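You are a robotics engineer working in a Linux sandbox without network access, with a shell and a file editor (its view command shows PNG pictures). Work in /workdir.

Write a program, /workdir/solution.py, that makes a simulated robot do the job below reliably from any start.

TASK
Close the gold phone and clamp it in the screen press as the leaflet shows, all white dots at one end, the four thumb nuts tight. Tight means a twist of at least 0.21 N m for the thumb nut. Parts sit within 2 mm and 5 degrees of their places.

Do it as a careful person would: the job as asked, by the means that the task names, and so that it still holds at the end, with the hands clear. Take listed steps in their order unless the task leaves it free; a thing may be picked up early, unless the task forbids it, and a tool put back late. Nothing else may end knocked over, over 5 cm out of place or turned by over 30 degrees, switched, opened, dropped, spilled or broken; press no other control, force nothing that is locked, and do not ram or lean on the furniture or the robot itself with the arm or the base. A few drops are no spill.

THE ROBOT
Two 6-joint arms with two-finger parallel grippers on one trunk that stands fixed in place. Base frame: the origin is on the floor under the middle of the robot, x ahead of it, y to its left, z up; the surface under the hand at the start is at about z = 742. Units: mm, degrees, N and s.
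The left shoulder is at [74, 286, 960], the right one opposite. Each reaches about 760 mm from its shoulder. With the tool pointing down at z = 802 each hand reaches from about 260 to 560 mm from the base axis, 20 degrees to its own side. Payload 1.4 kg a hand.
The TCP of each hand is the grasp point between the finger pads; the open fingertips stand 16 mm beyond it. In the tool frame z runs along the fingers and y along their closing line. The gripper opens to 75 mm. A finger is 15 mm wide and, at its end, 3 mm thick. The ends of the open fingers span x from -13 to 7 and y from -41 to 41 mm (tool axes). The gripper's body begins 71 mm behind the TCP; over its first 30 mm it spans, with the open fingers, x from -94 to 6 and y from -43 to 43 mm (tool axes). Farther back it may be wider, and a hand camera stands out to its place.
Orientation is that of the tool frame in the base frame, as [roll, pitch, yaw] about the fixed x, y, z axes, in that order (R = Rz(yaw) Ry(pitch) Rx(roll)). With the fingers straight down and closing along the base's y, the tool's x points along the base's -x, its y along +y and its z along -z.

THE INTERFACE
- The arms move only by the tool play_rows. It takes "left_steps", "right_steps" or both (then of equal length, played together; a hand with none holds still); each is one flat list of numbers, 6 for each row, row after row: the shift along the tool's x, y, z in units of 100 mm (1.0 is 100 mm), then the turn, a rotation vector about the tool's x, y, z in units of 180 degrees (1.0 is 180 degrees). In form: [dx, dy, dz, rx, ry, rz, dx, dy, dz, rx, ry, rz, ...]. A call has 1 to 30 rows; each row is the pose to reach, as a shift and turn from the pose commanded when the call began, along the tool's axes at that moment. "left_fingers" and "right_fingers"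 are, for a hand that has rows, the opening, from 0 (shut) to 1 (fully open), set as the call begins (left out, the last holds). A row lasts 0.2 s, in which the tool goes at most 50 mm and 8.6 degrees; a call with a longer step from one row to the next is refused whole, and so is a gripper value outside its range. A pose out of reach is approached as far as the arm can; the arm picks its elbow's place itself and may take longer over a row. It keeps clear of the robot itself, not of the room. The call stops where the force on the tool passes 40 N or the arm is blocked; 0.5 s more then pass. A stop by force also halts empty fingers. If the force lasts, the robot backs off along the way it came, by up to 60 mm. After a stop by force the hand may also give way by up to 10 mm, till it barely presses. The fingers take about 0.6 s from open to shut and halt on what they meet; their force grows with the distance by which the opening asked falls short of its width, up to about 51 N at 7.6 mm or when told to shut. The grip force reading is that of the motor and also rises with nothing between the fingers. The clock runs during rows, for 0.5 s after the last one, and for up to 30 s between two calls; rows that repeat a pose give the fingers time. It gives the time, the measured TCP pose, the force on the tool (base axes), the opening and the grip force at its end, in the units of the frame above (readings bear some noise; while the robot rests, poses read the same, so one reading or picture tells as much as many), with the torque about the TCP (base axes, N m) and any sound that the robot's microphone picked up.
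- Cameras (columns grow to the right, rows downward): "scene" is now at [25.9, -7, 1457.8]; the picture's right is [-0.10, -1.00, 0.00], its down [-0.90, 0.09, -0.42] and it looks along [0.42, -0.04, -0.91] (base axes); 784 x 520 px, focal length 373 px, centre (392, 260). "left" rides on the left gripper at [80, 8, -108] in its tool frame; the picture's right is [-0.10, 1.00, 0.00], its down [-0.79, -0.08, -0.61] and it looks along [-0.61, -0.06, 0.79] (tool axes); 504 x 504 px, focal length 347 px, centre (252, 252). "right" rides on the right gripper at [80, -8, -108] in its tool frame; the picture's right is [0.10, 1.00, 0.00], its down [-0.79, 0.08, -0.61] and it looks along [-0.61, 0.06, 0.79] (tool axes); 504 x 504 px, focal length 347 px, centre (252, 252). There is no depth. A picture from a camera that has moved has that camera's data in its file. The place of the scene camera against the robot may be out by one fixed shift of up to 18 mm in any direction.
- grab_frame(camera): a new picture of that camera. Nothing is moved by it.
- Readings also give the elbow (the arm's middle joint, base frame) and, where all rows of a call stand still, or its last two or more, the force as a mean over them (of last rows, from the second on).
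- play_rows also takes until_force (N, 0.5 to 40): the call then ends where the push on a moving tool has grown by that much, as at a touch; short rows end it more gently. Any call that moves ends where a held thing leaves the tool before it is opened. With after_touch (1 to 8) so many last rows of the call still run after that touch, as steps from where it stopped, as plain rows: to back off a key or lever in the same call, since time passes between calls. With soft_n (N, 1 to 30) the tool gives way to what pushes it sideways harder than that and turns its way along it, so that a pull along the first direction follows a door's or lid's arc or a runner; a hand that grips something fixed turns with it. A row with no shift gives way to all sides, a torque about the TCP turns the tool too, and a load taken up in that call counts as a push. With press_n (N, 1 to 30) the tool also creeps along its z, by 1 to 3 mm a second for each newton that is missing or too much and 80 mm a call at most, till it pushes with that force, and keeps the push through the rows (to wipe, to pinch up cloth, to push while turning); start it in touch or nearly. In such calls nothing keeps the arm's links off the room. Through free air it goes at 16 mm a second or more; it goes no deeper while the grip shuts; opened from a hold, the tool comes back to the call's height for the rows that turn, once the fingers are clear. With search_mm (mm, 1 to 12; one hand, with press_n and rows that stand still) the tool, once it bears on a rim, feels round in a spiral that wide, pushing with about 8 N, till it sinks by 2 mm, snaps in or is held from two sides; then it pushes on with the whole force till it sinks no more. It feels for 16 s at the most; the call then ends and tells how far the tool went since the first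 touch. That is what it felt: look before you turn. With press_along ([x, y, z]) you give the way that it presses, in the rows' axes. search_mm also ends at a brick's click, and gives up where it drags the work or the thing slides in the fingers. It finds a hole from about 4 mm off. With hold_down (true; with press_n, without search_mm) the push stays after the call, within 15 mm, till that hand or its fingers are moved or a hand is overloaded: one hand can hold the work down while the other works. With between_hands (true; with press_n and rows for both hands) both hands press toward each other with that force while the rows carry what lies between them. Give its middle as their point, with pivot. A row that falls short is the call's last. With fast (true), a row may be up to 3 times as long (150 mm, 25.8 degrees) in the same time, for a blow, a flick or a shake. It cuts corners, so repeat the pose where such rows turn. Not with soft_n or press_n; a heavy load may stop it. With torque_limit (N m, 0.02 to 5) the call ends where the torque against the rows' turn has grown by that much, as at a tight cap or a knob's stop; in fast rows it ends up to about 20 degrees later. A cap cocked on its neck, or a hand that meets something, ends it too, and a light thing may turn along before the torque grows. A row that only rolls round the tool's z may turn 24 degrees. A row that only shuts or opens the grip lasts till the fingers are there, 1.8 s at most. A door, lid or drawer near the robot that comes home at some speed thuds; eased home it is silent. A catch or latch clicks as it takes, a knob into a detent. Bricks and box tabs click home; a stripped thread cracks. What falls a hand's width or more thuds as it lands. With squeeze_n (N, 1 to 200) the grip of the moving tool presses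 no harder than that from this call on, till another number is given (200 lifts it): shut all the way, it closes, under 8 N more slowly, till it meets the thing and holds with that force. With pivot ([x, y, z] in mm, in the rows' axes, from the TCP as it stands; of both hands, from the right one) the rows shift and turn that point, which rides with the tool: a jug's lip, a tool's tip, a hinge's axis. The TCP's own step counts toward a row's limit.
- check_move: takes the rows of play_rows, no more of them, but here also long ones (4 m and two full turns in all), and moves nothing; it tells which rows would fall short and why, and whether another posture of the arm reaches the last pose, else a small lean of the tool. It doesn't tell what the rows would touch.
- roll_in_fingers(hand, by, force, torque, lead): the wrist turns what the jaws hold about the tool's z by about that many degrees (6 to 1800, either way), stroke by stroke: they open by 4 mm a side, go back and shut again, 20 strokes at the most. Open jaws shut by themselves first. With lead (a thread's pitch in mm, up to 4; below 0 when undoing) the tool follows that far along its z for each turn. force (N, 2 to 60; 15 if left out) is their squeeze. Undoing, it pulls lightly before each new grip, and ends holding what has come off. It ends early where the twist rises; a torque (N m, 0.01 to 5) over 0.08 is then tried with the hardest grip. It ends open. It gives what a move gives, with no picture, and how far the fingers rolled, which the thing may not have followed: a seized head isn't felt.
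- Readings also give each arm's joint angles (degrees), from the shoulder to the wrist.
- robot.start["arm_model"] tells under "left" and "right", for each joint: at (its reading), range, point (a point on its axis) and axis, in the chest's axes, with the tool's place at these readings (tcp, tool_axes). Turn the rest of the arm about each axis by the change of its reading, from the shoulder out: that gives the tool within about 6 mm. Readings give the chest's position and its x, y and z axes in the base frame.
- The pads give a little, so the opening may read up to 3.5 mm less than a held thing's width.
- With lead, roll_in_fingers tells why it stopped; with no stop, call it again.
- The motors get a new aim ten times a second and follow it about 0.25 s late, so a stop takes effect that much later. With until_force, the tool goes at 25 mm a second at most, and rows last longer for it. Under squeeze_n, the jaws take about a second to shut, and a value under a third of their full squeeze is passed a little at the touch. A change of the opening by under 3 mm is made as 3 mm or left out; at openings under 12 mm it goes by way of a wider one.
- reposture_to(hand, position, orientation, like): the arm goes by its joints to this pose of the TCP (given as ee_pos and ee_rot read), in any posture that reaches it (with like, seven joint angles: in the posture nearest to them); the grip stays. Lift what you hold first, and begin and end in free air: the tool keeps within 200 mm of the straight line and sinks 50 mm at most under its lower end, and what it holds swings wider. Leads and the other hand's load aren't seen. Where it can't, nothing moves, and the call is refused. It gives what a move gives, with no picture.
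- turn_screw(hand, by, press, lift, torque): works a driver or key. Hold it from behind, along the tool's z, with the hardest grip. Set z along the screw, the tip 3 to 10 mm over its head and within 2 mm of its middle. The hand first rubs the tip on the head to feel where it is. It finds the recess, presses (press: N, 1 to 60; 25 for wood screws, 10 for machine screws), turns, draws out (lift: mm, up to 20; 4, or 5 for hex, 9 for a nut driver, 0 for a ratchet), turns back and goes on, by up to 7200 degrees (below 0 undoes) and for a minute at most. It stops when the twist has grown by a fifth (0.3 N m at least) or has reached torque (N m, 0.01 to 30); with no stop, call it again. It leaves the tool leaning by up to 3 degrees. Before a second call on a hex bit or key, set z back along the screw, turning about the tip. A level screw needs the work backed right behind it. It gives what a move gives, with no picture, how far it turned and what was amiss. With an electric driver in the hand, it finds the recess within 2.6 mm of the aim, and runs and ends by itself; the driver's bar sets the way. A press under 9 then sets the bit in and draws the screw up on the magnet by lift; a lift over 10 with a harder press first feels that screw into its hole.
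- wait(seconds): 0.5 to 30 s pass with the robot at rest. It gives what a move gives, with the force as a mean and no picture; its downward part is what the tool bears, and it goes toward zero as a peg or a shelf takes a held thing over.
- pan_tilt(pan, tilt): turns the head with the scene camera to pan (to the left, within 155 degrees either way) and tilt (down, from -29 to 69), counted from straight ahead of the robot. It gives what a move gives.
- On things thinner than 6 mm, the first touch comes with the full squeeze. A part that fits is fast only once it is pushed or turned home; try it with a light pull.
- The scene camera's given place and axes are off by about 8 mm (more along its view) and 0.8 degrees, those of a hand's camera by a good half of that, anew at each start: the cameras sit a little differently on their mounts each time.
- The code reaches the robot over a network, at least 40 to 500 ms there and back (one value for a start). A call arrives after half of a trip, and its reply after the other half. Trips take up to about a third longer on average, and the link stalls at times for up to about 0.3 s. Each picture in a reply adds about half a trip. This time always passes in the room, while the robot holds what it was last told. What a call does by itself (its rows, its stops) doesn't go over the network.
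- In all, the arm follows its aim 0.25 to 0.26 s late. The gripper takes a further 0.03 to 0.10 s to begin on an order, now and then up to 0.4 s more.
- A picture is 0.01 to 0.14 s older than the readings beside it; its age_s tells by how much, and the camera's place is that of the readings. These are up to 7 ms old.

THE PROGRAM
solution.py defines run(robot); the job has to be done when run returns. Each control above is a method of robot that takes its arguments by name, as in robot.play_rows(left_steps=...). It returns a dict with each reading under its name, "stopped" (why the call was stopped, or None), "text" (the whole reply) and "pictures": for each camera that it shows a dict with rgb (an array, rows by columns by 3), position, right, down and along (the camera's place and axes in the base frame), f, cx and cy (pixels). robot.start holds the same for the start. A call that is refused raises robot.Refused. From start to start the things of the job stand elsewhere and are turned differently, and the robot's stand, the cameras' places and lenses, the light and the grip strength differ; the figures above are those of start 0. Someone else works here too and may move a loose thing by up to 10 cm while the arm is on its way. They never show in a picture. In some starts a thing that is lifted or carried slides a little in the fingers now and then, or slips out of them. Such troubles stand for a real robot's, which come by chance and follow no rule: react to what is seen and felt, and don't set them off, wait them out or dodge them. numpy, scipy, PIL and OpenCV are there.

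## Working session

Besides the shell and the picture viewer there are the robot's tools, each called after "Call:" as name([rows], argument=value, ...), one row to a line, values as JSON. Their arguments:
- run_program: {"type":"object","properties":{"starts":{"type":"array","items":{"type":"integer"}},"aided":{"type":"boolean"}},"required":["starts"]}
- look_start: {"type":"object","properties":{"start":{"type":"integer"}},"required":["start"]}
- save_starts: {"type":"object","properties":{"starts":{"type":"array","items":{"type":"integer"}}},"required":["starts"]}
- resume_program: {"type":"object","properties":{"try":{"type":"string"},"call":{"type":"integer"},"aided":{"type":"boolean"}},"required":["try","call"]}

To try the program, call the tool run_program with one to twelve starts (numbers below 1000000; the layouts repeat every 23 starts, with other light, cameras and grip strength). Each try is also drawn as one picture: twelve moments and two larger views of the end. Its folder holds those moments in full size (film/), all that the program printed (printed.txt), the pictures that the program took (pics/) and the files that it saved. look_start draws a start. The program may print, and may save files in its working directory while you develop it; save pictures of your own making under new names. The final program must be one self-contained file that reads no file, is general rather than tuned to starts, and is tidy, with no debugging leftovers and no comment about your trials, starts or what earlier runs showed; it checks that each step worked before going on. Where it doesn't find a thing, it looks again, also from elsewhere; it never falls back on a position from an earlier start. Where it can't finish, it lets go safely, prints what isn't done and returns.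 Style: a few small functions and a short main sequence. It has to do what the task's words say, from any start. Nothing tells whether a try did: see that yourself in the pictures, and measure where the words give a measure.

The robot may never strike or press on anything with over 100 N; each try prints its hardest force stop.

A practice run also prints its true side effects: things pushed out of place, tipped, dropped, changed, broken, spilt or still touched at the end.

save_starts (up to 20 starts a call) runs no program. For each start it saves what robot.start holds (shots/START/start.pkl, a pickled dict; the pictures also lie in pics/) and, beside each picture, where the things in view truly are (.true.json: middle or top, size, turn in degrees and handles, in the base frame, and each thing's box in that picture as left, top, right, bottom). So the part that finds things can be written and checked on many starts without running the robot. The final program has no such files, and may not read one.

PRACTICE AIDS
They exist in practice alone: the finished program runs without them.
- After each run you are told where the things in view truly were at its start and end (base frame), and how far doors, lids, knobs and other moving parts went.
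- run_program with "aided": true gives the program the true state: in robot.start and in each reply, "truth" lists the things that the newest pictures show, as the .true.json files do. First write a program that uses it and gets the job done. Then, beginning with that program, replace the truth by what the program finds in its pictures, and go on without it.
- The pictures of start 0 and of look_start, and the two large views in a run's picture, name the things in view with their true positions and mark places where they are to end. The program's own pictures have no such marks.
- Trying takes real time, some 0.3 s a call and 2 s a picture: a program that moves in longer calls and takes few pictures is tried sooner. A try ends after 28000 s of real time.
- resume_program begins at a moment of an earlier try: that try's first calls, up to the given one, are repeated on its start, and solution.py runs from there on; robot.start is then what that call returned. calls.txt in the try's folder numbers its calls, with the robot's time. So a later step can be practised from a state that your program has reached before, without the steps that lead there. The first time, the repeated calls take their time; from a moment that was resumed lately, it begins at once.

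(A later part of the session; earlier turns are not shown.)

```bash
cd /workdir && cat s/d_*.py s/f_*.py
```

```text
# ---------------------------------------------------------------- matching shapes to a picture

CHANNELS = np.float32([[0.3, 0.5, 0.2], [1.0, -1.0, 0.0], [0.5, 0.5, -1.0]])
WIDE = ((4, 16), (2, 6), (1, 4), (1, 3))
NEAR = ((2, 9), (1, 4), (1, 3))
FINE = ((1, 6), (1, 3))
SHINY = ("plate", "screen", "nut")
GOOD_MATCH, SURE_MATCH, WELL_SEEN = 0.45, 0.65, 15


def cast(things, camera, slopes):
    """Colour, depth and index of the thing that each ray from a camera meets first."""
    rays = np.c_[slopes.reshape(-1, 2), np.ones(slopes.size // 2)]
    u, v = rays[:, 0].copy(), rays[:, 1].copy()
    colour, depth, owner = np.full(rays.shape, 150.0), np.full(len(rays), np.inf), np.full(len(rays), -1)
    for index, thing in enumerate(things):
        eye = inv(thing.pose) @ camera
        back = inv(eye)
        for solid in thing.shape.solids:
            corners = apply(back, solid.corners)
            at = corners[:, :2] / np.maximum(corners[:, 2:], 1e-3)
            low, high = (at.min(0), at.max(0)) if corners[:, 2].min() > 1 else ((-9, -9), (9, 9))
            near = np.flatnonzero((u >= low[0]) & (u <= high[0]) & (v >= low[1]) & (v <= high[1]))
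            if not len(near) or corners[:, 2].max() < 1:
                continue
            slope = rays[near] @ (solid.planes[:, :3] @ eye[:3, :3]).T + 1e-12
            reach = -(solid.planes @ eye[:, 3]) / slope
            entry = np.where(slope < 0, reach, -np.inf)
            first = entry.max(1)
            hit = (first < np.where(slope > 0, reach, np.inf).min(1)) & (first > 0) & (first < depth[near])
            near = near[hit]
            colour[near], depth[near], owner[near] = solid.colours[entry[hit].argmax(1)], first[hit], index
    shape = slopes.shape[:-1]
    return (colour @ CHANNELS.T).reshape(*shape, 3), depth.reshape(shape), owner.reshape(shape)


def tops(things, points):
    """The height of these things, seen from far above, at each point."""
    sky = shift(*points.mean(0)[:2], 1e5) @ turn(X, 180.0)
    rays = apply(inv(sky), points)
    return np.maximum(1e5 - cast(things, sky, rays[:, :2] / rays[:, 2:])[1], SURFACE - 2)


def resting(shape, pose, supports):
    """The pose in which a shape comes to lie on what is under it."""
    foot = shape.grid(27, 9, 0) * (*(1 - 2.5 / shape.half), 0)
    heights = tops(supports, apply(levelled(pose, SURFACE), foot))
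    along, across, height = linprog((0, 0, 1), -(foot + (0, 0, 1)), -heights, bounds=(None, None)).x
    return levelled(pose, height) @ turn(Y, -np.degrees(np.arctan(along))) @ turn(X, np.degrees(np.arctan(across)))


class View:
    """A picture, in brightness and two colour differences, and the node of its camera."""

    def __init__(self, picture, camera):
        rgb = picture["rgb"].astype(np.float32)
        self.camera, self.focal = camera, picture["f"]
        self.centre, self.size = np.array([picture["cx"], picture["cy"]]) - 0.5, np.array(rgb.shape[1::-1])
        self.rgb = rgb  #DEV
        some = rgb[::6, ::6].reshape(-1, 3) + 1
        tint = some / some.mean(1, keepdims=True)
        grey = np.median(tint[np.ptp(tint, axis=1) <= max(0.35, np.ptp(tint, axis=1).min())], 0)
        image = rgb / grey @ CHANNELS.T
        self.levels = {step: cv2.GaussianBlur(image, (0, 0), blur) for step, blur in ((1, 0.6), (2, 1.6), (4, 3.4))}

    def project(self, points):
        local = apply(inv(self.camera.pose), points)
        return local[..., :2] / np.maximum(local[..., 2:], 1e-3) * self.focal + self.centre, local[..., 2]

    def inside(self, pixels, border=0):
        return ((pixels > border) & (pixels < self.size - 1 - border)).all(-1)

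    def sample(self, pixels, step=1):
        u, v = np.moveaxis(np.clip(pixels, -1e4, 1e4).astype(np.float32), -1, 0)
        return cv2.remap(self.levels[step], u, v, cv2.INTER_LINEAR, borderMode=cv2.BORDER_REPLICATE)

    def cast(self, things, pixels):
        return cast(things, self.camera.pose, (pixels - self.centre) / self.focal)

    def shows_reversed(self, things, part):
        """Whether the mark of a part shows at the other end than it should."""
        mark = part.shape.solids[1].corners.mean(0) + 0.6 * combinations((-1, 1), (-1, 1), (0,)).T
        pixels = self.project(apply(part.pose, [mark, mark * (-1, -1, 1)]))[0]
        colour, _, owner = self.cast(things, pixels)
        expected, seen = (np.subtract(*pair.mean(1)) for pair in (colour, self.sample(pixels)))
        shown = self.inside(pixels).all() and (owner == things.index(part)).all()
        return shown and seen @ expected < -0.35 * expected @ expected


class Edges:
    """The edge points that a view should show, and how well the picture matches at offsets across each."""

    def __init__(self, view, things, wanted, step, reach):
        self.step, self.offsets = step, np.arange(-2 * reach, 2 * reach + 1) * step / 2
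        self.gather(view, wanted)
        self.keep(view.inside(self.pixels, 3 * step) & (self.depth > 20))
        self.keep(view.cast(things, self.pixels)[1] > self.depth - 0.3)
        self.expect(view, things, wanted)
        if len(self.owner):
            self.compare(view, reach)

    def keep(self, mask):
        for name in ("owner", "shiny", "weight", "pixels", "depth", "normal", "jacobian"):
            setattr(self, name, getattr(self, name)[mask])

    def gather(self, view, wanted):
        columns = [self.outline(view, thing) for thing in wanted]
        self.owner = np.repeat(np.arange(len(wanted)), [len(column[0]) for column in columns])
        self.shiny = np.array([thing.kind in SHINY for thing in wanted])[self.owner]
        *plain, blocks = zip(*columns)
        self.pixels, self.depth, self.normal, self.weight = map(np.concatenate, plain)
        self.jacobian = block_diag(*blocks)

    def outline(self, view, thing):
        """Pixel, depth, normal, weight and shift per twist for a thing's silhouette and sharp edges."""
        pose, rows = inv(view.camera.pose) @ thing.pose, thing.shape.samples
        sight = inv(pose)[:3, 3] - rows[:, :3]
        one, other = (sight * rows[:, 6:9]).sum(1) > 0, (sight * rows[:, 9:12]).sum(1) > 0
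        rows = rows[(one != other) | (one & ((rows[:, 6:9] * rows[:, 9:12]).sum(1) < 0.5))][::self.step]
        local, direction = apply(pose, rows[:, :3]), rows[:, 3:6] @ pose[:3, :3].T
        depth = np.maximum(local[:, 2:], 1)
        flat = local[:, :2] / depth
        along = direction[:, :2] - flat * direction[:, 2:]
        length = norm(along, axis=1) + 1e-9
        normal = along[:, ::-1] * (1, -1) / length[:, None]
        pull = np.c_[normal, -(flat * normal).sum(1)] * view.focal / depth @ pose[:3, :3]
        weight = rows[:, 12] * np.minimum(1, length * np.minimum(1, view.focal / depth[:, 0]))
        jacobian = np.c_[pull, np.radians(np.cross(rows[:, :3], pull))]
        return flat * view.focal + view.centre, depth[:, 0], normal, weight, jacobian

    def expect(self, view, things, wanted):
        across = np.arange(-9.5, 10) * self.step / 2
        colour, _, owner = view.cast(things, self.pixels[:, None] + across[:, None] * self.normal[:, None])
        slope = np.diff(colour, axis=1)
        contrast = norm(slope[:, 9], axis=1)
        masks = [index for index, thing in enumerate(things) if thing.kind == "robot" and thing not in wanted]
        good = (contrast > 12) & ~np.isin(owner, masks).any(1)
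        self.weight = self.weight * np.minimum(1, contrast / 70) ** 2
        self.keep(good)
        self.pattern = gaussian_filter1d(slope[good], 2.2, axis=1, mode="constant")[:, 3:-3]

    def compare(self, view, reach):
        """Correlates with the pattern; on shiny things also with reversed brightness, at colour edges by hue alone."""
        across = np.arange(-2 * reach - 6.5, 2 * reach + 7) * self.step / 2
        line = self.pixels[:, None] + across[:, None] * self.normal[:, None]
        along = (self.normal[:, ::-1] * (1, -1))[:, None] * self.step
        slope = np.diff(sum(view.sample(line + k * along, self.step) for k in (-1.3, 0, 1.3)) / 3, axis=1)
        window = np.exp(-0.5 * (np.arange(-6, 7) / 4.0) ** 2)
        slide = np.lib.stride_tricks.sliding_window_view
        cross = np.einsum("nsck,nkc->nsc", slide(slope, 13, axis=1), self.pattern * window[:, None])
        own, seen = (window @ self.pattern ** 2)[:, None], slide(slope ** 2, 13, axis=1) @ window

        def correlation(weights):
            size = np.abs(weights)
            return cross @ weights / np.sqrt((own @ size + 4) * ((seen + 0.06 * own) @ size + 4))

        self.score = np.max([correlation((1, 1, 1)), 0.8 * correlation((-1, 1, 1)) * self.shiny[:, None],
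                             0.9 * correlation((0, 1, 1)) * (own @ (0, 1, 1) > 250)], 0)

    def rough(self, prior):
        """The offsets, within a few sigma of the prior, that lay the most edges on good matches."""
        rng = np.random.default_rng(0)
        pick = rng.permutation(len(self.owner))[:350]
        modes, sizes, _ = np.linalg.svd(self.jacobian @ np.linalg.cholesky(prior), full_matrices=False)
        modes = (modes * sizes)[:, :10]
        count = modes.shape[1]
        mean, spread = np.zeros(count), np.eye(count)
        for width in (9, 7, 5, 5, 3, 1):
            table = np.pad(maximum_filter1d(np.clip(self.score[pick], 0, 1) ** 3, width, axis=1), ((0, 0), (1, 1)))
            tries = np.vstack([mean, rng.multivariate_normal(mean, spread, 1200)])
            cell = np.clip((tries @ modes[pick].T - self.offsets[0]) * 2 / self.step + 1.5, 0, table.shape[1] - 1)
            gain = table[np.arange(len(pick)), cell.astype(int)] @ self.weight[pick] / self.weight[pick].sum()
            best = tries[np.argsort(0.003 * (tries ** 2).sum(1) - gain)[:50]]
            mean, spread = best[:4].mean(0), np.cov(best.T) + 1e-5 * np.eye(count)
        return modes @ best[0]

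    def nearest(self, expected, width):
        """Offset and quality of the best match near the expected offset of each edge."""
        score, rows = self.score, np.arange(len(self.score))
        peak = (score[:, 1:-1] >= score[:, :-2]) & (score[:, 1:-1] > score[:, 2:])
        distance = (self.offsets[1:-1] - expected[:, None]) / width
        k = (np.clip(score[:, 1:-1], 0, 1) ** 2 * peak / (1 + distance ** 2)).argmax(1) + 1
        a, b, c = score[rows, k - 1], score[rows, k], score[rows, k + 1]
        fraction = np.clip(0.5 * (a - c) / np.minimum(a - 2 * b + c, -1e-9), -0.5, 0.5)
        return self.offsets[k] + fraction * self.step / 2, np.clip((b - 0.4) / 0.35, 0, 1) * peak[rows, k - 1]

    def fit(self, prior, moved, expected, weight):
        """Robust least squares. Gives the gain, the pull on the prior and how well each edge matches."""
        for width in np.array([2.0, 1.4, 1.0, 0.7, 0.7]) * self.step:
            offset, quality = self.nearest(expected, 1.5 * width)
            trust = weight * quality / (1 + ((offset - expected) / width) ** 2) ** 2 / self.step ** 2
            information = self.jacobian.T @ (self.jacobian * trust[:, None])
            damping = inv(np.eye(len(prior)) + information @ prior)
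            pull = damping @ (self.jacobian.T @ (trust * offset) + information @ moved)
            expected = self.jacobian @ (prior @ pull - moved)
        return damping @ information, pull, quality * (np.abs(offset - expected) < 1.3 * self.step)


def align(view, things, wanted, schedule):
    """Updates the belief so that the edges of `wanted` fit the picture, and notes how well each one does."""
    belief = view.camera.belief
    total, counted, learnt = np.zeros(len(belief.cov)), np.ones(len(wanted)), 0.0
    jitter = np.diag(np.tile(np.square([0.15, 0.15, 0.3, 0.3, 0.3, 0.15]), len(wanted)))
    for thing in wanted:
        thing.seen = thing.match = 0.0
    for step, reach in schedule:
        edges = Edges(view, things, wanted, step, reach)
        if len(edges.owner) < 10:
            continue
        relative = np.vstack([thing.jacobian(thing.pose) - view.camera.jacobian(thing.pose) for thing in wanted])
        lever = belief.cov @ relative.T
        prior = relative @ lever + jitter
        expected = edges.rough(prior) if (step, reach) == schedule[0] else np.zeros(len(edges.owner))
        gain, pull, good = edges.fit(prior, relative @ total, expected, edges.weight * counted[edges.owner])
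        belief.nudge(lever @ pull - total)
        total, learnt = lever @ pull, lever @ gain @ lever.T
        for index, thing in enumerate(wanted):
            weight = edges.weight * (edges.owner == index)
            thing.seen, thing.match = weight.sum(), weight @ good / (weight.sum() + 1e-9)
            counted[index] = step > 1 or (thing.match > 0.3 and thing.seen > 5)
    belief.cov = belief.cov - learnt
    belief.cov = (belief.cov + belief.cov.T) / 2


# ---------------------------------------------------------------- finding shapes in a picture

def features(image):
    """Colour slopes and hue, scaled so that faint and strong ones count almost alike."""
    image = cv2.GaussianBlur(np.float32(image), (0, 0), 0.9)
    slopes = np.dstack([cv2.Sobel(image, -1, 1, 0), cv2.Sobel(image, -1, 0, 1)])
    hue = image[..., 1:] / (image[..., :1] + 20)
    return (slopes / np.sqrt((slopes ** 2).sum(2, keepdims=True) + 40 ** 2),
            hue / np.sqrt((hue ** 2).sum(2, keepdims=True) + 0.25 ** 2))


def ground_pixels(view, middle, cells, cell):
    span = np.arange(-cells, cells + 1) * cell
    return view.project(middle + np.dstack([*np.meshgrid(span, span), np.zeros((len(span), len(span)))]))[0]


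def likely_poses(view, thing, ground, others, radius, count):
    """Likeness and pose where the picture, seen from above, looks most like a thing, within `radius` of it."""
    start, shape, first = thing.pose[:3, 3], thing.shape, heading(thing.pose) - SYMMETRY.get(thing.kind, 0) / 2
    cell = max(1.0, norm(shape.half) / 45, radius / 220)
    middle, small, large = start + (0, 0, shape.face), int(norm(shape.half) / cell) + 5, int(radius / cell)
    pixels, patch = ground_pixels(view, middle, large + small, cell), ground_pixels(view, middle, small, cell)
    free = view.inside(pixels, 2) & (view.cast(others, pixels)[2] < 0)
    free = cv2.erode(np.float32(free), np.ones((3, 3)))[..., None]
    slopes, hue = features(view.sample(pixels))
    size = [fft.next_fast_len(len(pixels), True)] * 2
    spectrum = fft.rfft2(np.dstack([slopes, hue, (hue ** 2).sum(2), np.ones_like(free)]) * free, size, (0, 1))
    peaks = []
    for angle in first + np.arange(0, SYMMETRY.get(thing.kind, 360), 4 if small > 30 else 8):
        thing.local = inv(thing.parent.pose) @ shift(*start) @ turn(Z, angle)
        colour, _, owner = view.cast([thing, *ground], patch)
        slopes, hue = features(colour)
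        body = np.float32(owner == 0)
        slopes *= cv2.dilate(body, np.ones((5, 5)))[..., None]
        body = 0.3 * body[..., None] / (body.sum() + 1)
        kernel = np.dstack([slopes / ((slopes ** 2).sum() + 1), 2 * hue * body, -body, -(hue ** 2 * body).sum(2)])
        product = (spectrum * fft.rfft2(kernel, size, (0, 1)).conj()).sum(2)
        score = np.float32(fft.irfft2(product, size)[:2 * large + 1, :2 * large + 1])
        y, x = np.nonzero(score == cv2.dilate(score, np.ones((9, 9))))
        peaks += [(score[y[k], x[k]], x[k] - large, y[k] - large, angle) for k in np.argsort(-score[y, x])[:count]]
    found = []
    for likeness, x, y, angle in sorted(peaks, reverse=True):
        pose = shift(cell * x, cell * y) @ shift(*start) @ turn(Z, angle)
        if len(found) < count and all(norm(to_twist(inv(other) @ pose)) > 15 for _, other in found):
            found.append((likeness, pose))
    return found


# ---------------------------------------------------------------- the bench as the robot knows it

KINDS = ("base", "plate", "pad", "pad", "screen", "phone", "battery", "nut", "nut", "nut", "nut", "board")
LYING = (4, 4, 0.1, 0.1, 0.1, 5)
PERCHED = (4, 4, 1.5, 2.5, 2.5, 5)
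EXACT = np.zeros(6)
LEAST_MERIT = {"nut": 1.15, "battery": 1.05, "board": 0.85, "phone": 0.75}


class Bench:
    """The robot, the mat and the parts, and the ways to look at them."""

    def __init__(self, robot):
        self.robot, self.belief = robot, Belief()
        self.room = Node(self.belief, None, np.eye(4), EXACT, DECK)
        self.arms = [Arm(robot, side, self.room) for side in SHOULDER]
        self.arms[1].other, self.arms[0].other = self.arms
        self.head, self.place = (Node(self.belief, self.room, np.eye(4), EXACT) for _ in range(2))
        self.mat, self.rails, *self.parts = [Node(self.belief, self.room, shift(z=-SURFACE), EXACT, SHAPES[kind], kind)
                                             for kind in ("mat", "rails", *KINDS)]
        self.base, self.plate = self.parts[:2]

    def scenery(self):
        hands = [node for arm in self.arms for node in (arm.tool, *arm.fingers)]
        return [self.mat, self.room, *hands, *[thing for thing in (self.rails, *self.parts) if thing.pose[2, 3] > 0]]

    def picture(self, arm):
        """A view from a hand, taken once the arm has stopped swinging."""
        for _ in range(5):
            picture = self.robot.grab_frame(camera=arm.side)["pictures"][arm.side]
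            swing = to_twist(inv(arm.measured @ arm.camera.local) @ camera_pose(picture))
            if norm(swing[:3]) < 2 and norm(swing[3:]) < 0.35:
                break
            dev_log("  swinging", swing)  #DEV
            arm.rest()
        travelled = norm((arm.joints - arm.pictured) * (1, 1, 0.5, 0.5, 0.5, 0.3))
        arm.tool.forget(min(1.0, 0.1 + travelled / 40), SLACK)
        arm.pictured = arm.joints
        return View(picture, arm.camera)

    def overview(self, pan, down):
        self.robot.pan_tilt(pan=pan, tilt=down)
        self.robot.wait(seconds=0.5)
        picture = self.robot.grab_frame(camera="scene")["pictures"]["scene"]
        self.head.hang(self.room, camera_pose(picture), (12, 12, 15, 0.6, 0.6, 0.6))
        return View(picture, self.head)

    def track(self, view, schedule):
        """Fits all that is known to a view, and turns round the parts that show their mark at the other end."""
        things = self.scenery()
        wanted = [thing for thing in things if thing.kind != "robot" or thing.parent is view.camera.parent]
        align(view, things, wanted, schedule)
        for part in self.parts:
            marked = part.kind not in SYMMETRY and part.parent is self.room and view.camera is not self.head
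            if marked and part.seen > WELL_SEEN and part.match > GOOD_MATCH and view.shows_reversed(things, part):
                dev_log("REVERSED", part.kind)  #DEV
                self.lay(part, part.pose @ turn(Z, 180.0))
                align(view, things, [part], NEAR)
        dev_view(self, view)  #DEV

    def look(self, arm, part):
        """Updates the belief from a hand's view; with more doubt if the part at work or the press fits poorly."""
        view, before = self.picture(arm), self.belief.save()
        self.track(view, NEAR)
        matches = {thing: thing.match for thing in (part, self.base) if thing.seen > WELL_SEEN}
        if min(matches.values(), default=1) < SURE_MATCH:
            first = self.belief.save()
            self.belief.restore(before)
            arm.tool.doubt((3, 3, 3, 0.7, 0.7, 0.7))
            self.base.doubt((3, 3, 0, 0, 0, 3))
            part.doubt((4, 4, 1.5, 3, 3, 6))
            self.track(view, WIDE)
            dev_log("  second look", list(matches.values()), [thing.match for thing in matches])  #DEV
            if sum(thing.match - match for thing, match in matches.items()) < 0.08:
                self.belief.restore(first)
        return view

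    def lay(self, part, pose):
        """Takes a part to lie at a pose: flat if that is all on the mat, else roughly so."""
        corners = apply(inv(self.mat.pose) @ pose, part.shape.grid(2, 2, 0))
        flat = part is self.mat or (np.abs(corners) < (*(self.mat.shape.half + 3), 1)).all()
        part.hang(self.room, pose, LYING if flat else PERCHED)

    def on_bench(self, pose):
        x, y, _ = apply(inv(self.mat.pose), pose[:3, 3])
        return abs(x) < 210 and -320 < y < 290

    def supports(self, part):
        return [thing for thing in self.scenery() if thing.kind != "robot" and thing is not part and not thing.rests_on(part)]

    def settled(self, view, part, pose):
        """Where a part that is seen at this pose truly lies: farther along the line of sight, on what is there."""
        sight, supports = pose[:3, 3] - view.camera.pose[:3, 3], self.supports(part)
        for height in SURFACE + np.arange(40, -4, -3):
            rest = resting(part.shape, shift(*sight * (height - pose[2, 3]) / sight[2]) @ pose, supports)
            if rest[2, 3] > height - 1.5:
                break
        return rest

    def find(self, view, part, around, radius, strayed=False):
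        """Seeks a part in a view, near a point at the height of its foot. One that has strayed may lie on others."""
        before = self.belief.save()
        ground = [thing for thing in self.scenery() if thing is not part and (thing is self.mat or thing.rests_on(part))]
        others = [thing for thing in self.scenery()
                  if thing not in (part, *ground) and (not strayed or thing.kind in ("robot", part.kind))]
        part.hang(self.room, shift(*around) @ turn(Z, heading(part.pose)), LYING)
        guesses = [(likeness, pose) for likeness, pose in likely_poses(view, part, ground, others, radius, 12)
                   if (self.on_bench(pose) if ground else pose[:2, 0] @ pose[:2, 3] > 0)]
        guesses = [guess for guess in guesses[:3] if guess[0] > 0.7 * guesses[0][0]]
        rests = [(likeness, self.settled(view, part, pose)) for likeness, pose in guesses if strayed]
        guesses += [(likeness + 0.1 * (tilt(pose) < 8), pose) for likeness, pose in rests]
        best, chosen = LEAST_MERIT.get(part.kind, 0.9) + 0.1 * strayed, before
        for likeness, pose in guesses:
            self.lay(part, pose)
            align(view, self.scenery(), [part], NEAR if view.camera is not self.head or not ground else FINE)
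            dev_log("find", part.kind, pose[:3, 3], heading(pose), part.match, part.seen, likeness)  #DEV
            if part.match + likeness > best and part.seen > WELL_SEEN:
                best, chosen = part.match + likeness, self.belief.save()
            self.belief.restore(before)
        self.belief.restore(chosen)
        return chosen is not before
```

```bash
cd /workdir && cat s/e_*.py s/g_*.py
```

```text
# ---------------------------------------------------------------- arms

FRICTION = np.array([0.28, 1.0, 0.6, 0.7, 0.62, 0.5])
JOINT_SIGMAS = (1.0, 1.5, 2.0, 3.5, 3.5, 3.5)
SLACK = (0.6, 0.6, 0.6, 0.15, 0.15, 0.15)
PARKED = {"left": (35.0, -16.0, 104.0, 92.0, 0.0, 0.0), "right": (30.0, -33.0, 108.0, 93.0, 0.0, 0.0)}
STIFFNESS = np.array([24.4, 24.4, 24.4, 3.0, 3.0, 3.0])
IDLE = FRICTION * 0.3
ROUGHNESS = (0.12, 0.1, 0.2, 0.1, 0.06, 0.03)
HEED = np.array([1, 1, 0.5, 0.4, 0.4, 0.8])
FULL_OPENING, LEAST_BEND = 75.0, 18.0


def camera_pose(picture):
    u, _, v = np.linalg.svd(np.stack([picture["right"], picture["down"], picture["along"]], 1))
    return from_axes(u @ v, picture["position"])


class Arm:
    """One arm: its readings, its learnt errors and its basic moves."""

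    def __init__(self, robot, side, room):
        self.robot, self.side, self.links, self.other = robot, side, [], None
        self.hold, self.weight, self.own_twist = np.eye(4), 0.0, 0.09
        joint_sigmas = [(0.3, 0.3, 0.3, *(0.1 + sigma * np.eye(3)[axis])) for axis, sigma in zip(AXES, JOINT_SIGMAS)]
        for sigma in ((6, 6, 6, 0.7, 0.7, 0.7), *joint_sigmas, SLACK):
            self.links.append(Node(room.belief, (self.links or [room])[-1], np.eye(4), sigma))
        self.tool = self.links[-1]
        self.tool.shape = PALM
        self.fingers = [Node(room.belief, self.tool, np.eye(4), (0.1, 0.15, 0.1, 0.1, 0.1, 0.1), FINGERS[way])
                        for way in (1, -1)]
        self.read(robot.start)
        mount = inv(self.measured) @ camera_pose(robot.start["pictures"][side])
        self.camera = Node(room.belief, self.tool, mount, (3, 3, 5, 0.4, 0.4, 0.4))
        self.command, self.pictured = self.measured, self.joints

    def read(self, reply):
        axes = Rotation.from_euler("xyz", reply[self.side + "_ee_rot"], degrees=True).as_matrix()
        self.measured = from_axes(axes, reply[self.side + "_ee_pos"])
        self.joints = joints_for(self.side, self.measured)
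        self.opening = reply[self.side + "_gripper_width"]
        self.twist = reply[self.side + "_torque"][2] - self.own_twist
        for link, step in zip(self.links, self.steps(self.joints)):
            link.local = step
        for node, way in zip(self.fingers, (1, -1)):
            node.local = shift(y=way * self.opening / 2)

    @property
    def aim(self):
        return joints_for(self.side, self.command)

    @property
    def offsets(self):
        return np.array([to_twist(link.error)[3 + axis] for link, axis in zip(self.links[1:], AXES)])

    def steps(self, joints):
        """The steps from link to link. Near full stretch, the errors of the joints cost some reach."""
        stretch = 1 / np.sin(np.radians(np.maximum(joints[..., 2], LEAST_BEND) / 2))
        return link_steps(self.side, joints, FOREARM - 0.0073 * (stretch * self.offsets[1:4].sum()) ** 2)

    def frames(self, joints):
        """Where the links truly are at these joint readings."""
        steps = [step @ link.error for step, link in zip(self.steps(joints), self.links)]
        return list(itertools.accumulate(steps, np.matmul))

    def solve(self, poses, rounds=6):
        """The joint readings at which the tool is truly at these poses."""
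        nominal, offsets = poses, self.offsets
        for _ in range(rounds):
            joints = joints_for(self.side, nominal, LEAST_BEND + offsets[2])
            nominal = tool_pose(self.side, joints) @ inv(self.frames(joints - offsets)[-1]) @ poses
        return joints_for(self.side, nominal, LEAST_BEND + offsets[2]) - offsets

    def rest(self):
        self.read(self.robot.wait(seconds=0.5))

    def play(self, path, **options):
        """Plays joint angles as rows. Tells why it stopped early, if it did."""
        poses = tool_pose(self.side, np.clip(path, JOINT_LOW - 3, JOINT_HIGH + 2))
        for first in range(0, len(poses), 30):
            part = poses[first:first + 30]
            rows = np.array([to_twist(step) for step in inv(self.command) @ part]) / np.repeat((100, 180), 3)
            reply = self.robot.play_rows(**{self.side + "_steps": rows.ravel().tolist()}, **options)
            self.read(reply)
            self.command = part[-1]
            if reply["stopped"] or "out of reach" in reply["text"]:
                self.other.read(reply)
                self.command, self.other.command = self.measured, self.other.measured
                return reply["stopped"] or "out of reach"
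        return None

    def spaced(self, waypoints, pace, swing=7.5):
        """Fills in joint angles so that the tool goes at most `pace` mm and `swing` degrees a row."""
        path = []
        for a, b in zip(waypoints, waypoints[1:]):
            poses = tool_pose(self.side, np.linspace(a, b, 5))
            steps = 4 * np.array([to_twist(step) for step in inv(poses[:-1]) @ poses[1:]])
            count = int(max(norm(steps[:, :3], axis=1).max() / pace, norm(steps[:, 3:], axis=1).max() / swing)) + 1
            path += list(np.linspace(a, b, count + 1)[1:])

    def follow(self, waypoints, pace=35.0, swing=7.5, **options):
        """Moves through joint angles, aiming ahead of each joint by most of what its friction holds it back."""
        path = self.spaced([self.joints, *waypoints], pace, swing)
        ahead = path + self.sag() + 0.7 * FRICTION * np.clip(np.diff([self.joints, *path], axis=0) / 0.1, -1, 1)
        fast = swing > 8
        rows = self.spaced([self.aim, *ahead], *((140, 25.5) if fast else (48, 8.4)))
        stop = self.play([self.aim, *rows] if "squeeze_n" in options else rows, fast=fast, **options)
        if stop and "torque" not in stop:
            raise Trouble(f"the {self.side} arm was stopped: {stop}")
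        return not stop

    def miss(self, pose):
        """Shift and turn, in the room's axes, from where the tool truly is to a pose."""
        tool = self.tool.pose
        return np.r_[pose[:3, 3] - tool[:3, 3], to_twist(pose @ inv(tool))[3:]]

    def lever(self):
        """The tool's shift and turn for a degree of each joint."""
        return 10 * np.array([self.miss(pose) for pose in self.frames(self.joints + 0.1 * np.eye(6))[-1]]).T

    def sag(self):
        """How far the aim has to lead the joints to bear the weight in the hand."""
        return self.weight * self.lever()[2] / STIFFNESS

    def ease(self, joints):
        stop = self.play(joints + np.outer((0.55, 0.2, 0), self.aim - joints))
        if stop:
            raise Trouble(f"the {self.side} arm was stopped: {stop}")

    def correction(self, miss):
        """Joint changes that make up for a miss with as few joints as will do, since each one sticks and slips."""
        used = combinations(*[(0, 1)] * 6).T
        levers, wanted = self.lever() * HEED[:, None] * used[:, None], (miss * HEED)[:, None]
        changes = np.linalg.solve(levers.swapaxes(1, 2) @ levers + 0.2 * np.eye(6), levers.swapaxes(1, 2) @ wanted)
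        cost = ((levers @ changes - wanted) ** 2 + 0.2 * changes ** 2).sum((1, 2)) + used @ ROUGHNESS
        return changes[cost.argmin(), :, 0]

    def steer(self, pose, beside, above, tries=10):
        """Goes straight to a pose and corrects the aim until the readings agree, within these margins."""
        if norm(self.miss(pose) * (1, 1, 1, 3, 3, 3)) > 7:
            self.follow([self.solve(pose)], pace=5)
        for _ in range(tries):
            miss = self.miss(pose)
            dev_log("    steer", miss)  #DEV
            if norm(np.delete(miss * HEED, Z)) < beside and abs(miss[Z]) < above:
                return
            change, lag = self.correction(np.clip(miss, -4, 4)), self.aim - self.joints - self.sag()
            way = np.sign(change.round(6))
            lag = np.where(way, way * np.maximum(way * lag, 0.6 * FRICTION) + 0.8 * change, np.clip(lag, -IDLE, IDLE))
            self.ease(self.joints + self.sag() + np.clip(lag, -FRICTION - 1.2, FRICTION + 1.2))

    def fingers_to(self, opening, squeeze=200.0):
        return {self.side + "_fingers": min(1.0, opening / FULL_OPENING), "squeeze_n": squeeze}

    def grip(self, opening, squeeze=200.0):
        self.play([self.aim], **self.fingers_to(opening, squeeze))


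# ---------------------------------------------------------------- planning

FINGER_BALLS = np.array([(4, 1, 13, 3), (-3, 1, 13, 3), (3, 2, 3, 4), (-9, 2, 3, 4), (1, 4, -10, 6), (-19, 4, -10, 6),
                         (-2, 8, -28, 10), (-32, 10, -28, 11), (-5, 12, -50, 15), (-40, 12, -50, 15),
                         (-78, 5, -55, 17)], float)
HAND_BALLS = np.array([*[(x, y, -80, 23) for x in (-12, -76) for y in (-27, 27)], (-44, 0, -115, 36),
                       (88, 0, -120, 24), (45, 0, -100, 15)], float)
ARM_BALLS = {3: np.array([(-30, 0, z, 45) for z in (60, 130, 200)], float),
             4: np.array([(0, 0, 0, 50), (0, 0, 74, 42), (-62, 0, 74, 45), (-50, 0, 25, 40)], float)}
TIP_HEIGHT = {"screen": -0.7, "plate": 8.0, "nut": 4.0}
ROUND_WIDTH = {"plate": 27.5, "nut": 28.0}
LIFT, MOST_FOLD, DETOUR = 32.0, 204.0, 1.5


def block(pose, low, high):
    """An obstacle box, as the pose that maps the room into it and its half size."""
    low, high = np.array(low, float), np.array(high, float)
    return inv(pose @ shift(*(low + high) / 2)), (high - low) / 2


def balls(arm, joints, opening, load=None):
    """Centres and radii of the balls that cover an arm and the part in its hand."""
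    frames = arm.frames(joints)
    hand = [(FINGER_BALLS + (0, opening / 2, 0, 0)) * (1, way, 1, 1) for way in (1, -1)] + [HAND_BALLS]
    if load:
        hand.append(np.c_[apply(inv(arm.tool.pose) @ load.pose, load.shape.grid(5, 3, 2)), np.full(15, 3)])
    groups = {**ARM_BALLS, 7: np.vstack(hand)}
    return (np.concatenate([apply(frames[link], group[:, :3]) for link, group in groups.items()], -2),
            np.concatenate([group[:, 3] for group in groups.values()]))


def part_blocks(bench, skip, roomy):
    """The press and the loose parts. `roomy` fills the space between the studs."""
    base = bench.base.pose
    blocks = [block(base, (-90, -61, 0), (90, 61, STUD_TOP if roomy else 8)),
              *[block(base @ shift(*stud), (-4, -4, 0), (4, 4, STUD_TOP - 8)) for stud in STUDS],
              *[block(base @ shift(*corner * (57, 24)), (-10, -10, 0), (10, 10, GUIDE_TOP)) for corner in CORNERS
                if skip and skip.kind in ("pad", "phone")]]
    blocks += [block(bench.rails.pose, rail.corners.min(0), rail.corners.max(0)) for rail in bench.rails.shape.solids]
    for part in bench.parts[1:]:
        if part is not skip and (part.parent is bench.room or part.kind in ROUND_WIDTH):
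            corners = np.vstack([solid.corners for solid in part.shape.solids])
            bodies = [solid.corners for solid in part.shape.solids[:2]] if part.kind == "plate" else [corners]
            blocks += [block(part.pose, body.min(0) - (0, 0, 10), body.max(0) - (0, 0, 2.5)) for body in bodies]
    return blocks


def obstacles(bench, arm, skip=None, roomy=False):
    """Bench, wall, leaflet, the robot's deck, the other arm and the parts."""
    mat, other = bench.mat.pose, arm.other
    centres, radii = balls(other, np.array(PARKED[other.side]), FULL_OPENING)
    return [block(mat, (-205, -330, -99), (500, 900, -7)), block(mat, (-205, 300, -9), (200, 900, 25)),
            block(mat, (-900, -600, -99), (900, -319, 900)),
            block(mat @ shift(x=180) @ turn(Y, 27), (0, -330, 0), (200, 900, 300)),
            block(np.eye(4), (-200, -440, 850), (160, 440, 900)),
            block(np.eye(4), (centres - radii[:, None]).min(0), (centres + radii[:, None]).max(0)),
            *part_blocks(bench, skip, roomy)]


def clearance(blocks, centres, radii):
    least = np.full(centres.shape[:-2], np.inf)
    for into, half in blocks:
        beyond = np.abs(apply(into, centres)) - half
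        distance = norm(np.maximum(beyond, 0), axis=-1) + np.minimum(beyond.max(-1), 0)
        least = np.minimum(least, (distance - radii).min(-1))
    return least


def strain(arm, blocks, poses, opening, wanted_gap=6.0):
    """How awkward each tool pose is; infinite where the arm cannot be there."""
    joints = arm.solve(poses, 3)
    margin = np.minimum(joints - JOINT_LOW, JOINT_HIGH - joints)
    cost = (np.maximum(0, 1 - margin / (8, 8, 8, 8, 30, 8)) ** 2).sum(-1) + (joints[..., 4] / 70) ** 2
    cost += (np.maximum(0, 55 - joints[..., 2]) / 45) ** 2
    gap, possible = np.full(cost.shape, -1.0), (margin > 0).all(-1)
    gap[possible] = clearance(blocks, *balls(arm, joints[possible], opening))
    return np.where(gap > 0, cost + 2 * np.maximum(0, 1 - gap / wanted_gap) ** 2, np.inf)


def raised(arm, pose, height):
    """Joint angles over a pose; where the arm is too short for that, it swings up from the shoulder."""
    joints = arm.solve(shift(z=height) @ pose)
    if (joints > JOINT_LOW - 1).all() and (joints < JOINT_HIGH + 1).all():
        return joints
    reach = norm(pose[:2, 3] - SHOULDER[arm.side][:2]) - CRANK
    return arm.solve(pose) - (0, np.degrees(height / reach), 0, 0, 0, 0)


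def vantage(bench, arm, pose):
    """Joint angles, on the way to a pose, at which the hand's camera has a good view of what is there."""
    azimuth, lean, distance = combinations(np.arange(0, 360, 20), (-12, 0, 12, 24, 36), (70, 100, 135, 170))
    poses = shift(*pose[:3, 3]) @ turn(Z, azimuth) @ turn(Y, 180 - lean) @ shift(z=-distance)
    over_deck = np.maximum(0, 230 - (poses @ arm.camera.local)[:, 0, 3])
    cost = (strain(arm, obstacles(bench, arm, roomy=True), poses, arm.opening, 30) + over_deck / 30 + np.abs(lean) / 50
            + np.abs(distance - 100) / 200 + norm(poses[:, :3, 1] - pose[:3, 1], axis=1) / 2)
    dev_log("vantage", cost.min(), azimuth[cost.argmin()], lean[cost.argmin()], distance[cost.argmin()])  #DEV
    return arm.solve(poses[cost.argmin()]) if np.isfinite(cost.min()) else raised(arm, pose, LIFT)


def route(bench, arm, goal, load=None, wanted_gap=22.0):
    """Joint angles that lead to a goal, with the hand lifted and drawn in as far as the obstacles need."""
    share = np.linspace(0, 1, 25)
    rise, fold, ramp, delay = combinations((0, 3, 6, 10, 15, 22, 32, 45), (0, 0.7, 1.3, 1.9), (0.17, 0.5), (0, 0.15))
    ahead = np.clip((share - delay[:, None]) / (1 - 2 * delay[:, None]), 0, 1)
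    bulge = np.minimum(1, np.minimum(share, 1 - share) / ramp[:, None]) * rise[:, None]
    lift = np.outer(fold, (0, 0, 1, -1, 0, 0)) + (0, -1, 0, 1, 0, 0)
    paths = arm.joints + ahead[..., None] * (goal - arm.joints) + bulge[..., None] * lift[:, None]
    paths = np.clip(paths, JOINT_LOW - 2, JOINT_HIGH + 1)
    paths[..., 3] = np.minimum(paths[..., 3], MOST_FOLD - paths[..., 2])
    centres, radii = balls(arm, paths, arm.opening, load)
    gap = clearance(obstacles(bench, arm, load, roomy=True), centres, radii)
    steps = norm(np.diff(centres, axis=1), axis=-1).max(-1)
    cost = (steps * (1 + 30 * np.maximum(0, 1 - np.minimum(gap[:, 1:], gap[:, :-1]) / wanted_gap) ** 2)).sum(1)
    best = cost.argmin()
    dev_log("route", rise[best], fold[best], gap[best].min(), gap[best, [0, -1]])  #DEV
    if gap[best].min() < min(0, gap[best, 0], gap[best, -1]) - 2:
        raise Trouble(f"the {arm.side} arm has no free way")
    bends = norm(np.diff(paths[best], 2, axis=0), axis=1) > 1e-6
    return [*paths[best, 1:-1][bends], goal]


def leaning_holds(offset, height, azimuth, lean):
    """Tool poses whose lowest fingertip corner is at a height, leaning away from the camera."""
    tip = np.where(lean > 0, 7, -5) * np.sin(np.radians(lean))
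    return shift(offset, 0, height + tip) @ turn(Z, azimuth) @ turn(Y, 180.0 - lean) @ shift(z=-16)


def holds_on(part):
    """Tool poses, in a part's frame, that hold it across its width, and how poor a hold each one is."""
    step = {"nut": 15, "plate": 30, "board": 90}.get(part.kind, 180)
    spare = part.shape.half[0] - 14
    offsets = np.linspace(-spare, spare, 7) if step == 180 else (0,)
    offset, azimuth, lean = combinations(offsets, np.arange(0, 360, step), np.arange(-24, 49, 8))
    height = 1.5 if (part.kind, part.parent.kind) == ("screen", "phone") else TIP_HEIGHT.get(part.kind, 0.0)
    blind = np.cos(np.radians(azimuth)) ** 2 * (part.kind == "plate")
    return leaning_holds(offset, height, azimuth, lean), (offset / 50) ** 2 + ((lean - 4) / 30) ** 2 + blind


def width_in(part, hold):
    """A part's width between the fingers."""
    return ROUND_WIDTH.get(part.kind) or 2 * part.shape.half[np.abs(hold[:2, 1]).argmax()]


def free_spots(bench, part, count=90):
    """Poses on the mat with room round the part."""
    x, y, angle = combinations(np.arange(-160, 161, 16), np.arange(-260, 261, 20), np.arange(0, 360, 15))
    spots = shift(x, y, 0) @ turn(Z, angle)
    outline = part.shape.grid(9, 5, 1)
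    spots = bench.mat.pose @ spots[(np.abs(apply(spots, outline))[..., :2] < bench.mat.shape.half - 4).all((1, 2))]
    spots = np.random.default_rng(len(spots)).permutation(spots)[:5000]
    gap = clearance(part_blocks(bench, part, roomy=True), apply(spots, outline), 0)
    return spots[np.argsort(-np.minimum(gap, 22), kind="stable")[:min(count, (gap > 8).sum())]]


def efforts(bench, part, poses, spare):
    """How awkward it is to hold a part, by pose, arm and hold, with the fingers open by `spare` more than it needs."""
    holds, poor = holds_on(part)
    width = max(width_in(part, hold) for hold in holds)
    return np.stack([strain(arm, obstacles(bench, arm, part), poses[:, None] @ holds, width + spare)
                     for arm in bench.arms], 1) + poor / 2


def plan_transfer(bench, part, parent, places):
    """Arm, hold, parent and place for the next move of a part: one of its places, or a spot for a better hold."""
    taking = efforts(bench, part, part.pose[None], 10)
    placing = efforts(bench, part, parent.pose @ places, 4) * (1 if part.kind == "nut" else 3)
    stops, costs = places, taking + placing
    if costs.min() > taking.min() + placing.min() + DETOUR or not np.isfinite(costs.min()):
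        spots = free_spots(bench, part)
        there = efforts(bench, part, spots, 14)
        onward = np.minimum((there + placing.min(0)).min((1, 2)), there.min((1, 2)) + placing.min() + 3 * DETOUR)
        stops, costs = np.vstack([stops, spots]), np.vstack([costs, taking + there + onward[:, None, None] + DETOUR])
    if not np.isfinite(costs.min()):
        raise Trouble(f"the {part.kind} cannot be brought to its place")
    stop, arm, hold = np.unravel_index(costs.argmin(), costs.shape)
    holds = holds_on(part)[0]  #DEV
    dev_log("plan", part.kind, bench.arms[arm].side, "direct" if stop < len(places) else "via", "off %.0f az %.0f lean %.0f" % (holds[hold][0, 3], heading(holds[hold]), 180 - tilt(holds[hold])), taking.min(), placing.min(), costs.min(), bench.arms[arm].solve(part.pose @ holds[hold]).round(), bench.arms[arm].solve((parent.pose if stop < len(places) else np.eye(4)) @ stops[stop] @ holds[hold]).round())  #DEV
    return bench.arms[arm], holds_on(part)[0][hold], parent if stop < len(places) else bench.room, stops[stop]


def pushes_on(part):
    """Points just outside a part's outline, the shifts of a fingertip from there, and where each leaves the part."""
    side, along, slant, length, gap = combinations((0, 90, 180, 270), (-0.7, 0, 0.7), (-30, 0, 30), (25, 45), (12, 20))
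    outward, sideways = np.moveaxis(turn(Z, side)[:, :3, :2], -1, 0)
    level = levelled(part.pose, part.pose[2, 3] - 2)
    points = apply(level, (outward + along[:, None] * sideways) * (*part.shape.half, 0))
    ways = -(level @ turn(Z, side + slant))[:, :3, 0]
    levers, moves = points - level[:3, 3], ways * length[:, None]
    spin = np.cross(levers, moves)[:, 2] / ((levers ** 2).sum(1) + 0.35 * (part.shape.half ** 2).sum())
    ends = shift(*(points + moves).T) @ turn(Z, np.degrees(spin)) @ shift(*-points.T) @ part.pose
    return points - gap[:, None] * ways, moves + (gap[:, None] - 2) * ways, ends


def pointing(bearing):
    """Poses of the shut hand, leaning out along about this bearing, with its lowest corner at the origin."""
    azimuth, lean, roll = combinations((-15, 0, 15), (15, 35, 48, 55, 62), (-90, -50, 0, 50, 90))
    hands = turn(Z, bearing + azimuth) @ turn(Y, 180 - lean) @ turn(Z, roll)
    tips = apply(hands, combinations((7, -5), (2, -2), (16,)).T)
    return shift(*-tips[np.arange(len(tips)), tips[..., 2].argmin(1)].T) @ hands


def plan_push(bench, part):
    """Arm, starting pose in the part's frame and shift of a push that makes a part easier to hold."""
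    starts, moves, ends = pushes_on(part)
    reach = np.min([norm(ends[:, :3, 3] - shoulder, axis=1) for shoulder in SHOULDER.values()], 0)
    later = np.minimum(efforts(bench, part, ends, 10).min((1, 2)), 6) + reach / 25
    later += np.maximum(0, 4 - clearance(obstacles(bench, bench.arms[0], part), apply(ends, part.shape.grid(9, 5, 1)), 0)) / 3
    options = []
    for arm in bench.arms:
        hands = shift(*starts.T)[:, None] @ pointing(bearing_of(arm.side, part.pose[:3, 3]))
        riding_up = np.minimum(0, (hands[..., :3, 2] * moves[:, None]).sum(-1)) / norm(moves, axis=1)[:, None]
        cost = (strain(arm, obstacles(bench, arm), hands, 0) + later[:, None] + 2 * riding_up ** 2
                + strain(arm, obstacles(bench, arm, part), shift(*moves.T)[:, None] @ hands, 0))
        push, hand = np.unravel_index(cost.argmin(), cost.shape)
        options.append((cost.min(), arm, inv(part.pose) @ hands[push, hand], moves[push]))
        dev_log("push", part.kind, arm.side, cost.min(), later[push], apply(inv(part.pose), starts[push]), moves[push], heading(ends[push]), 180 - tilt(hands[push, hand]), arm.solve(hands[push, hand]).round(), riding_up[push, hand])  #DEV
    cost, *plan = min(options, key=lambda option: option[0])
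    if not np.isfinite(cost):
        raise Trouble(f"the {part.kind} cannot be reached")
    return plan
```

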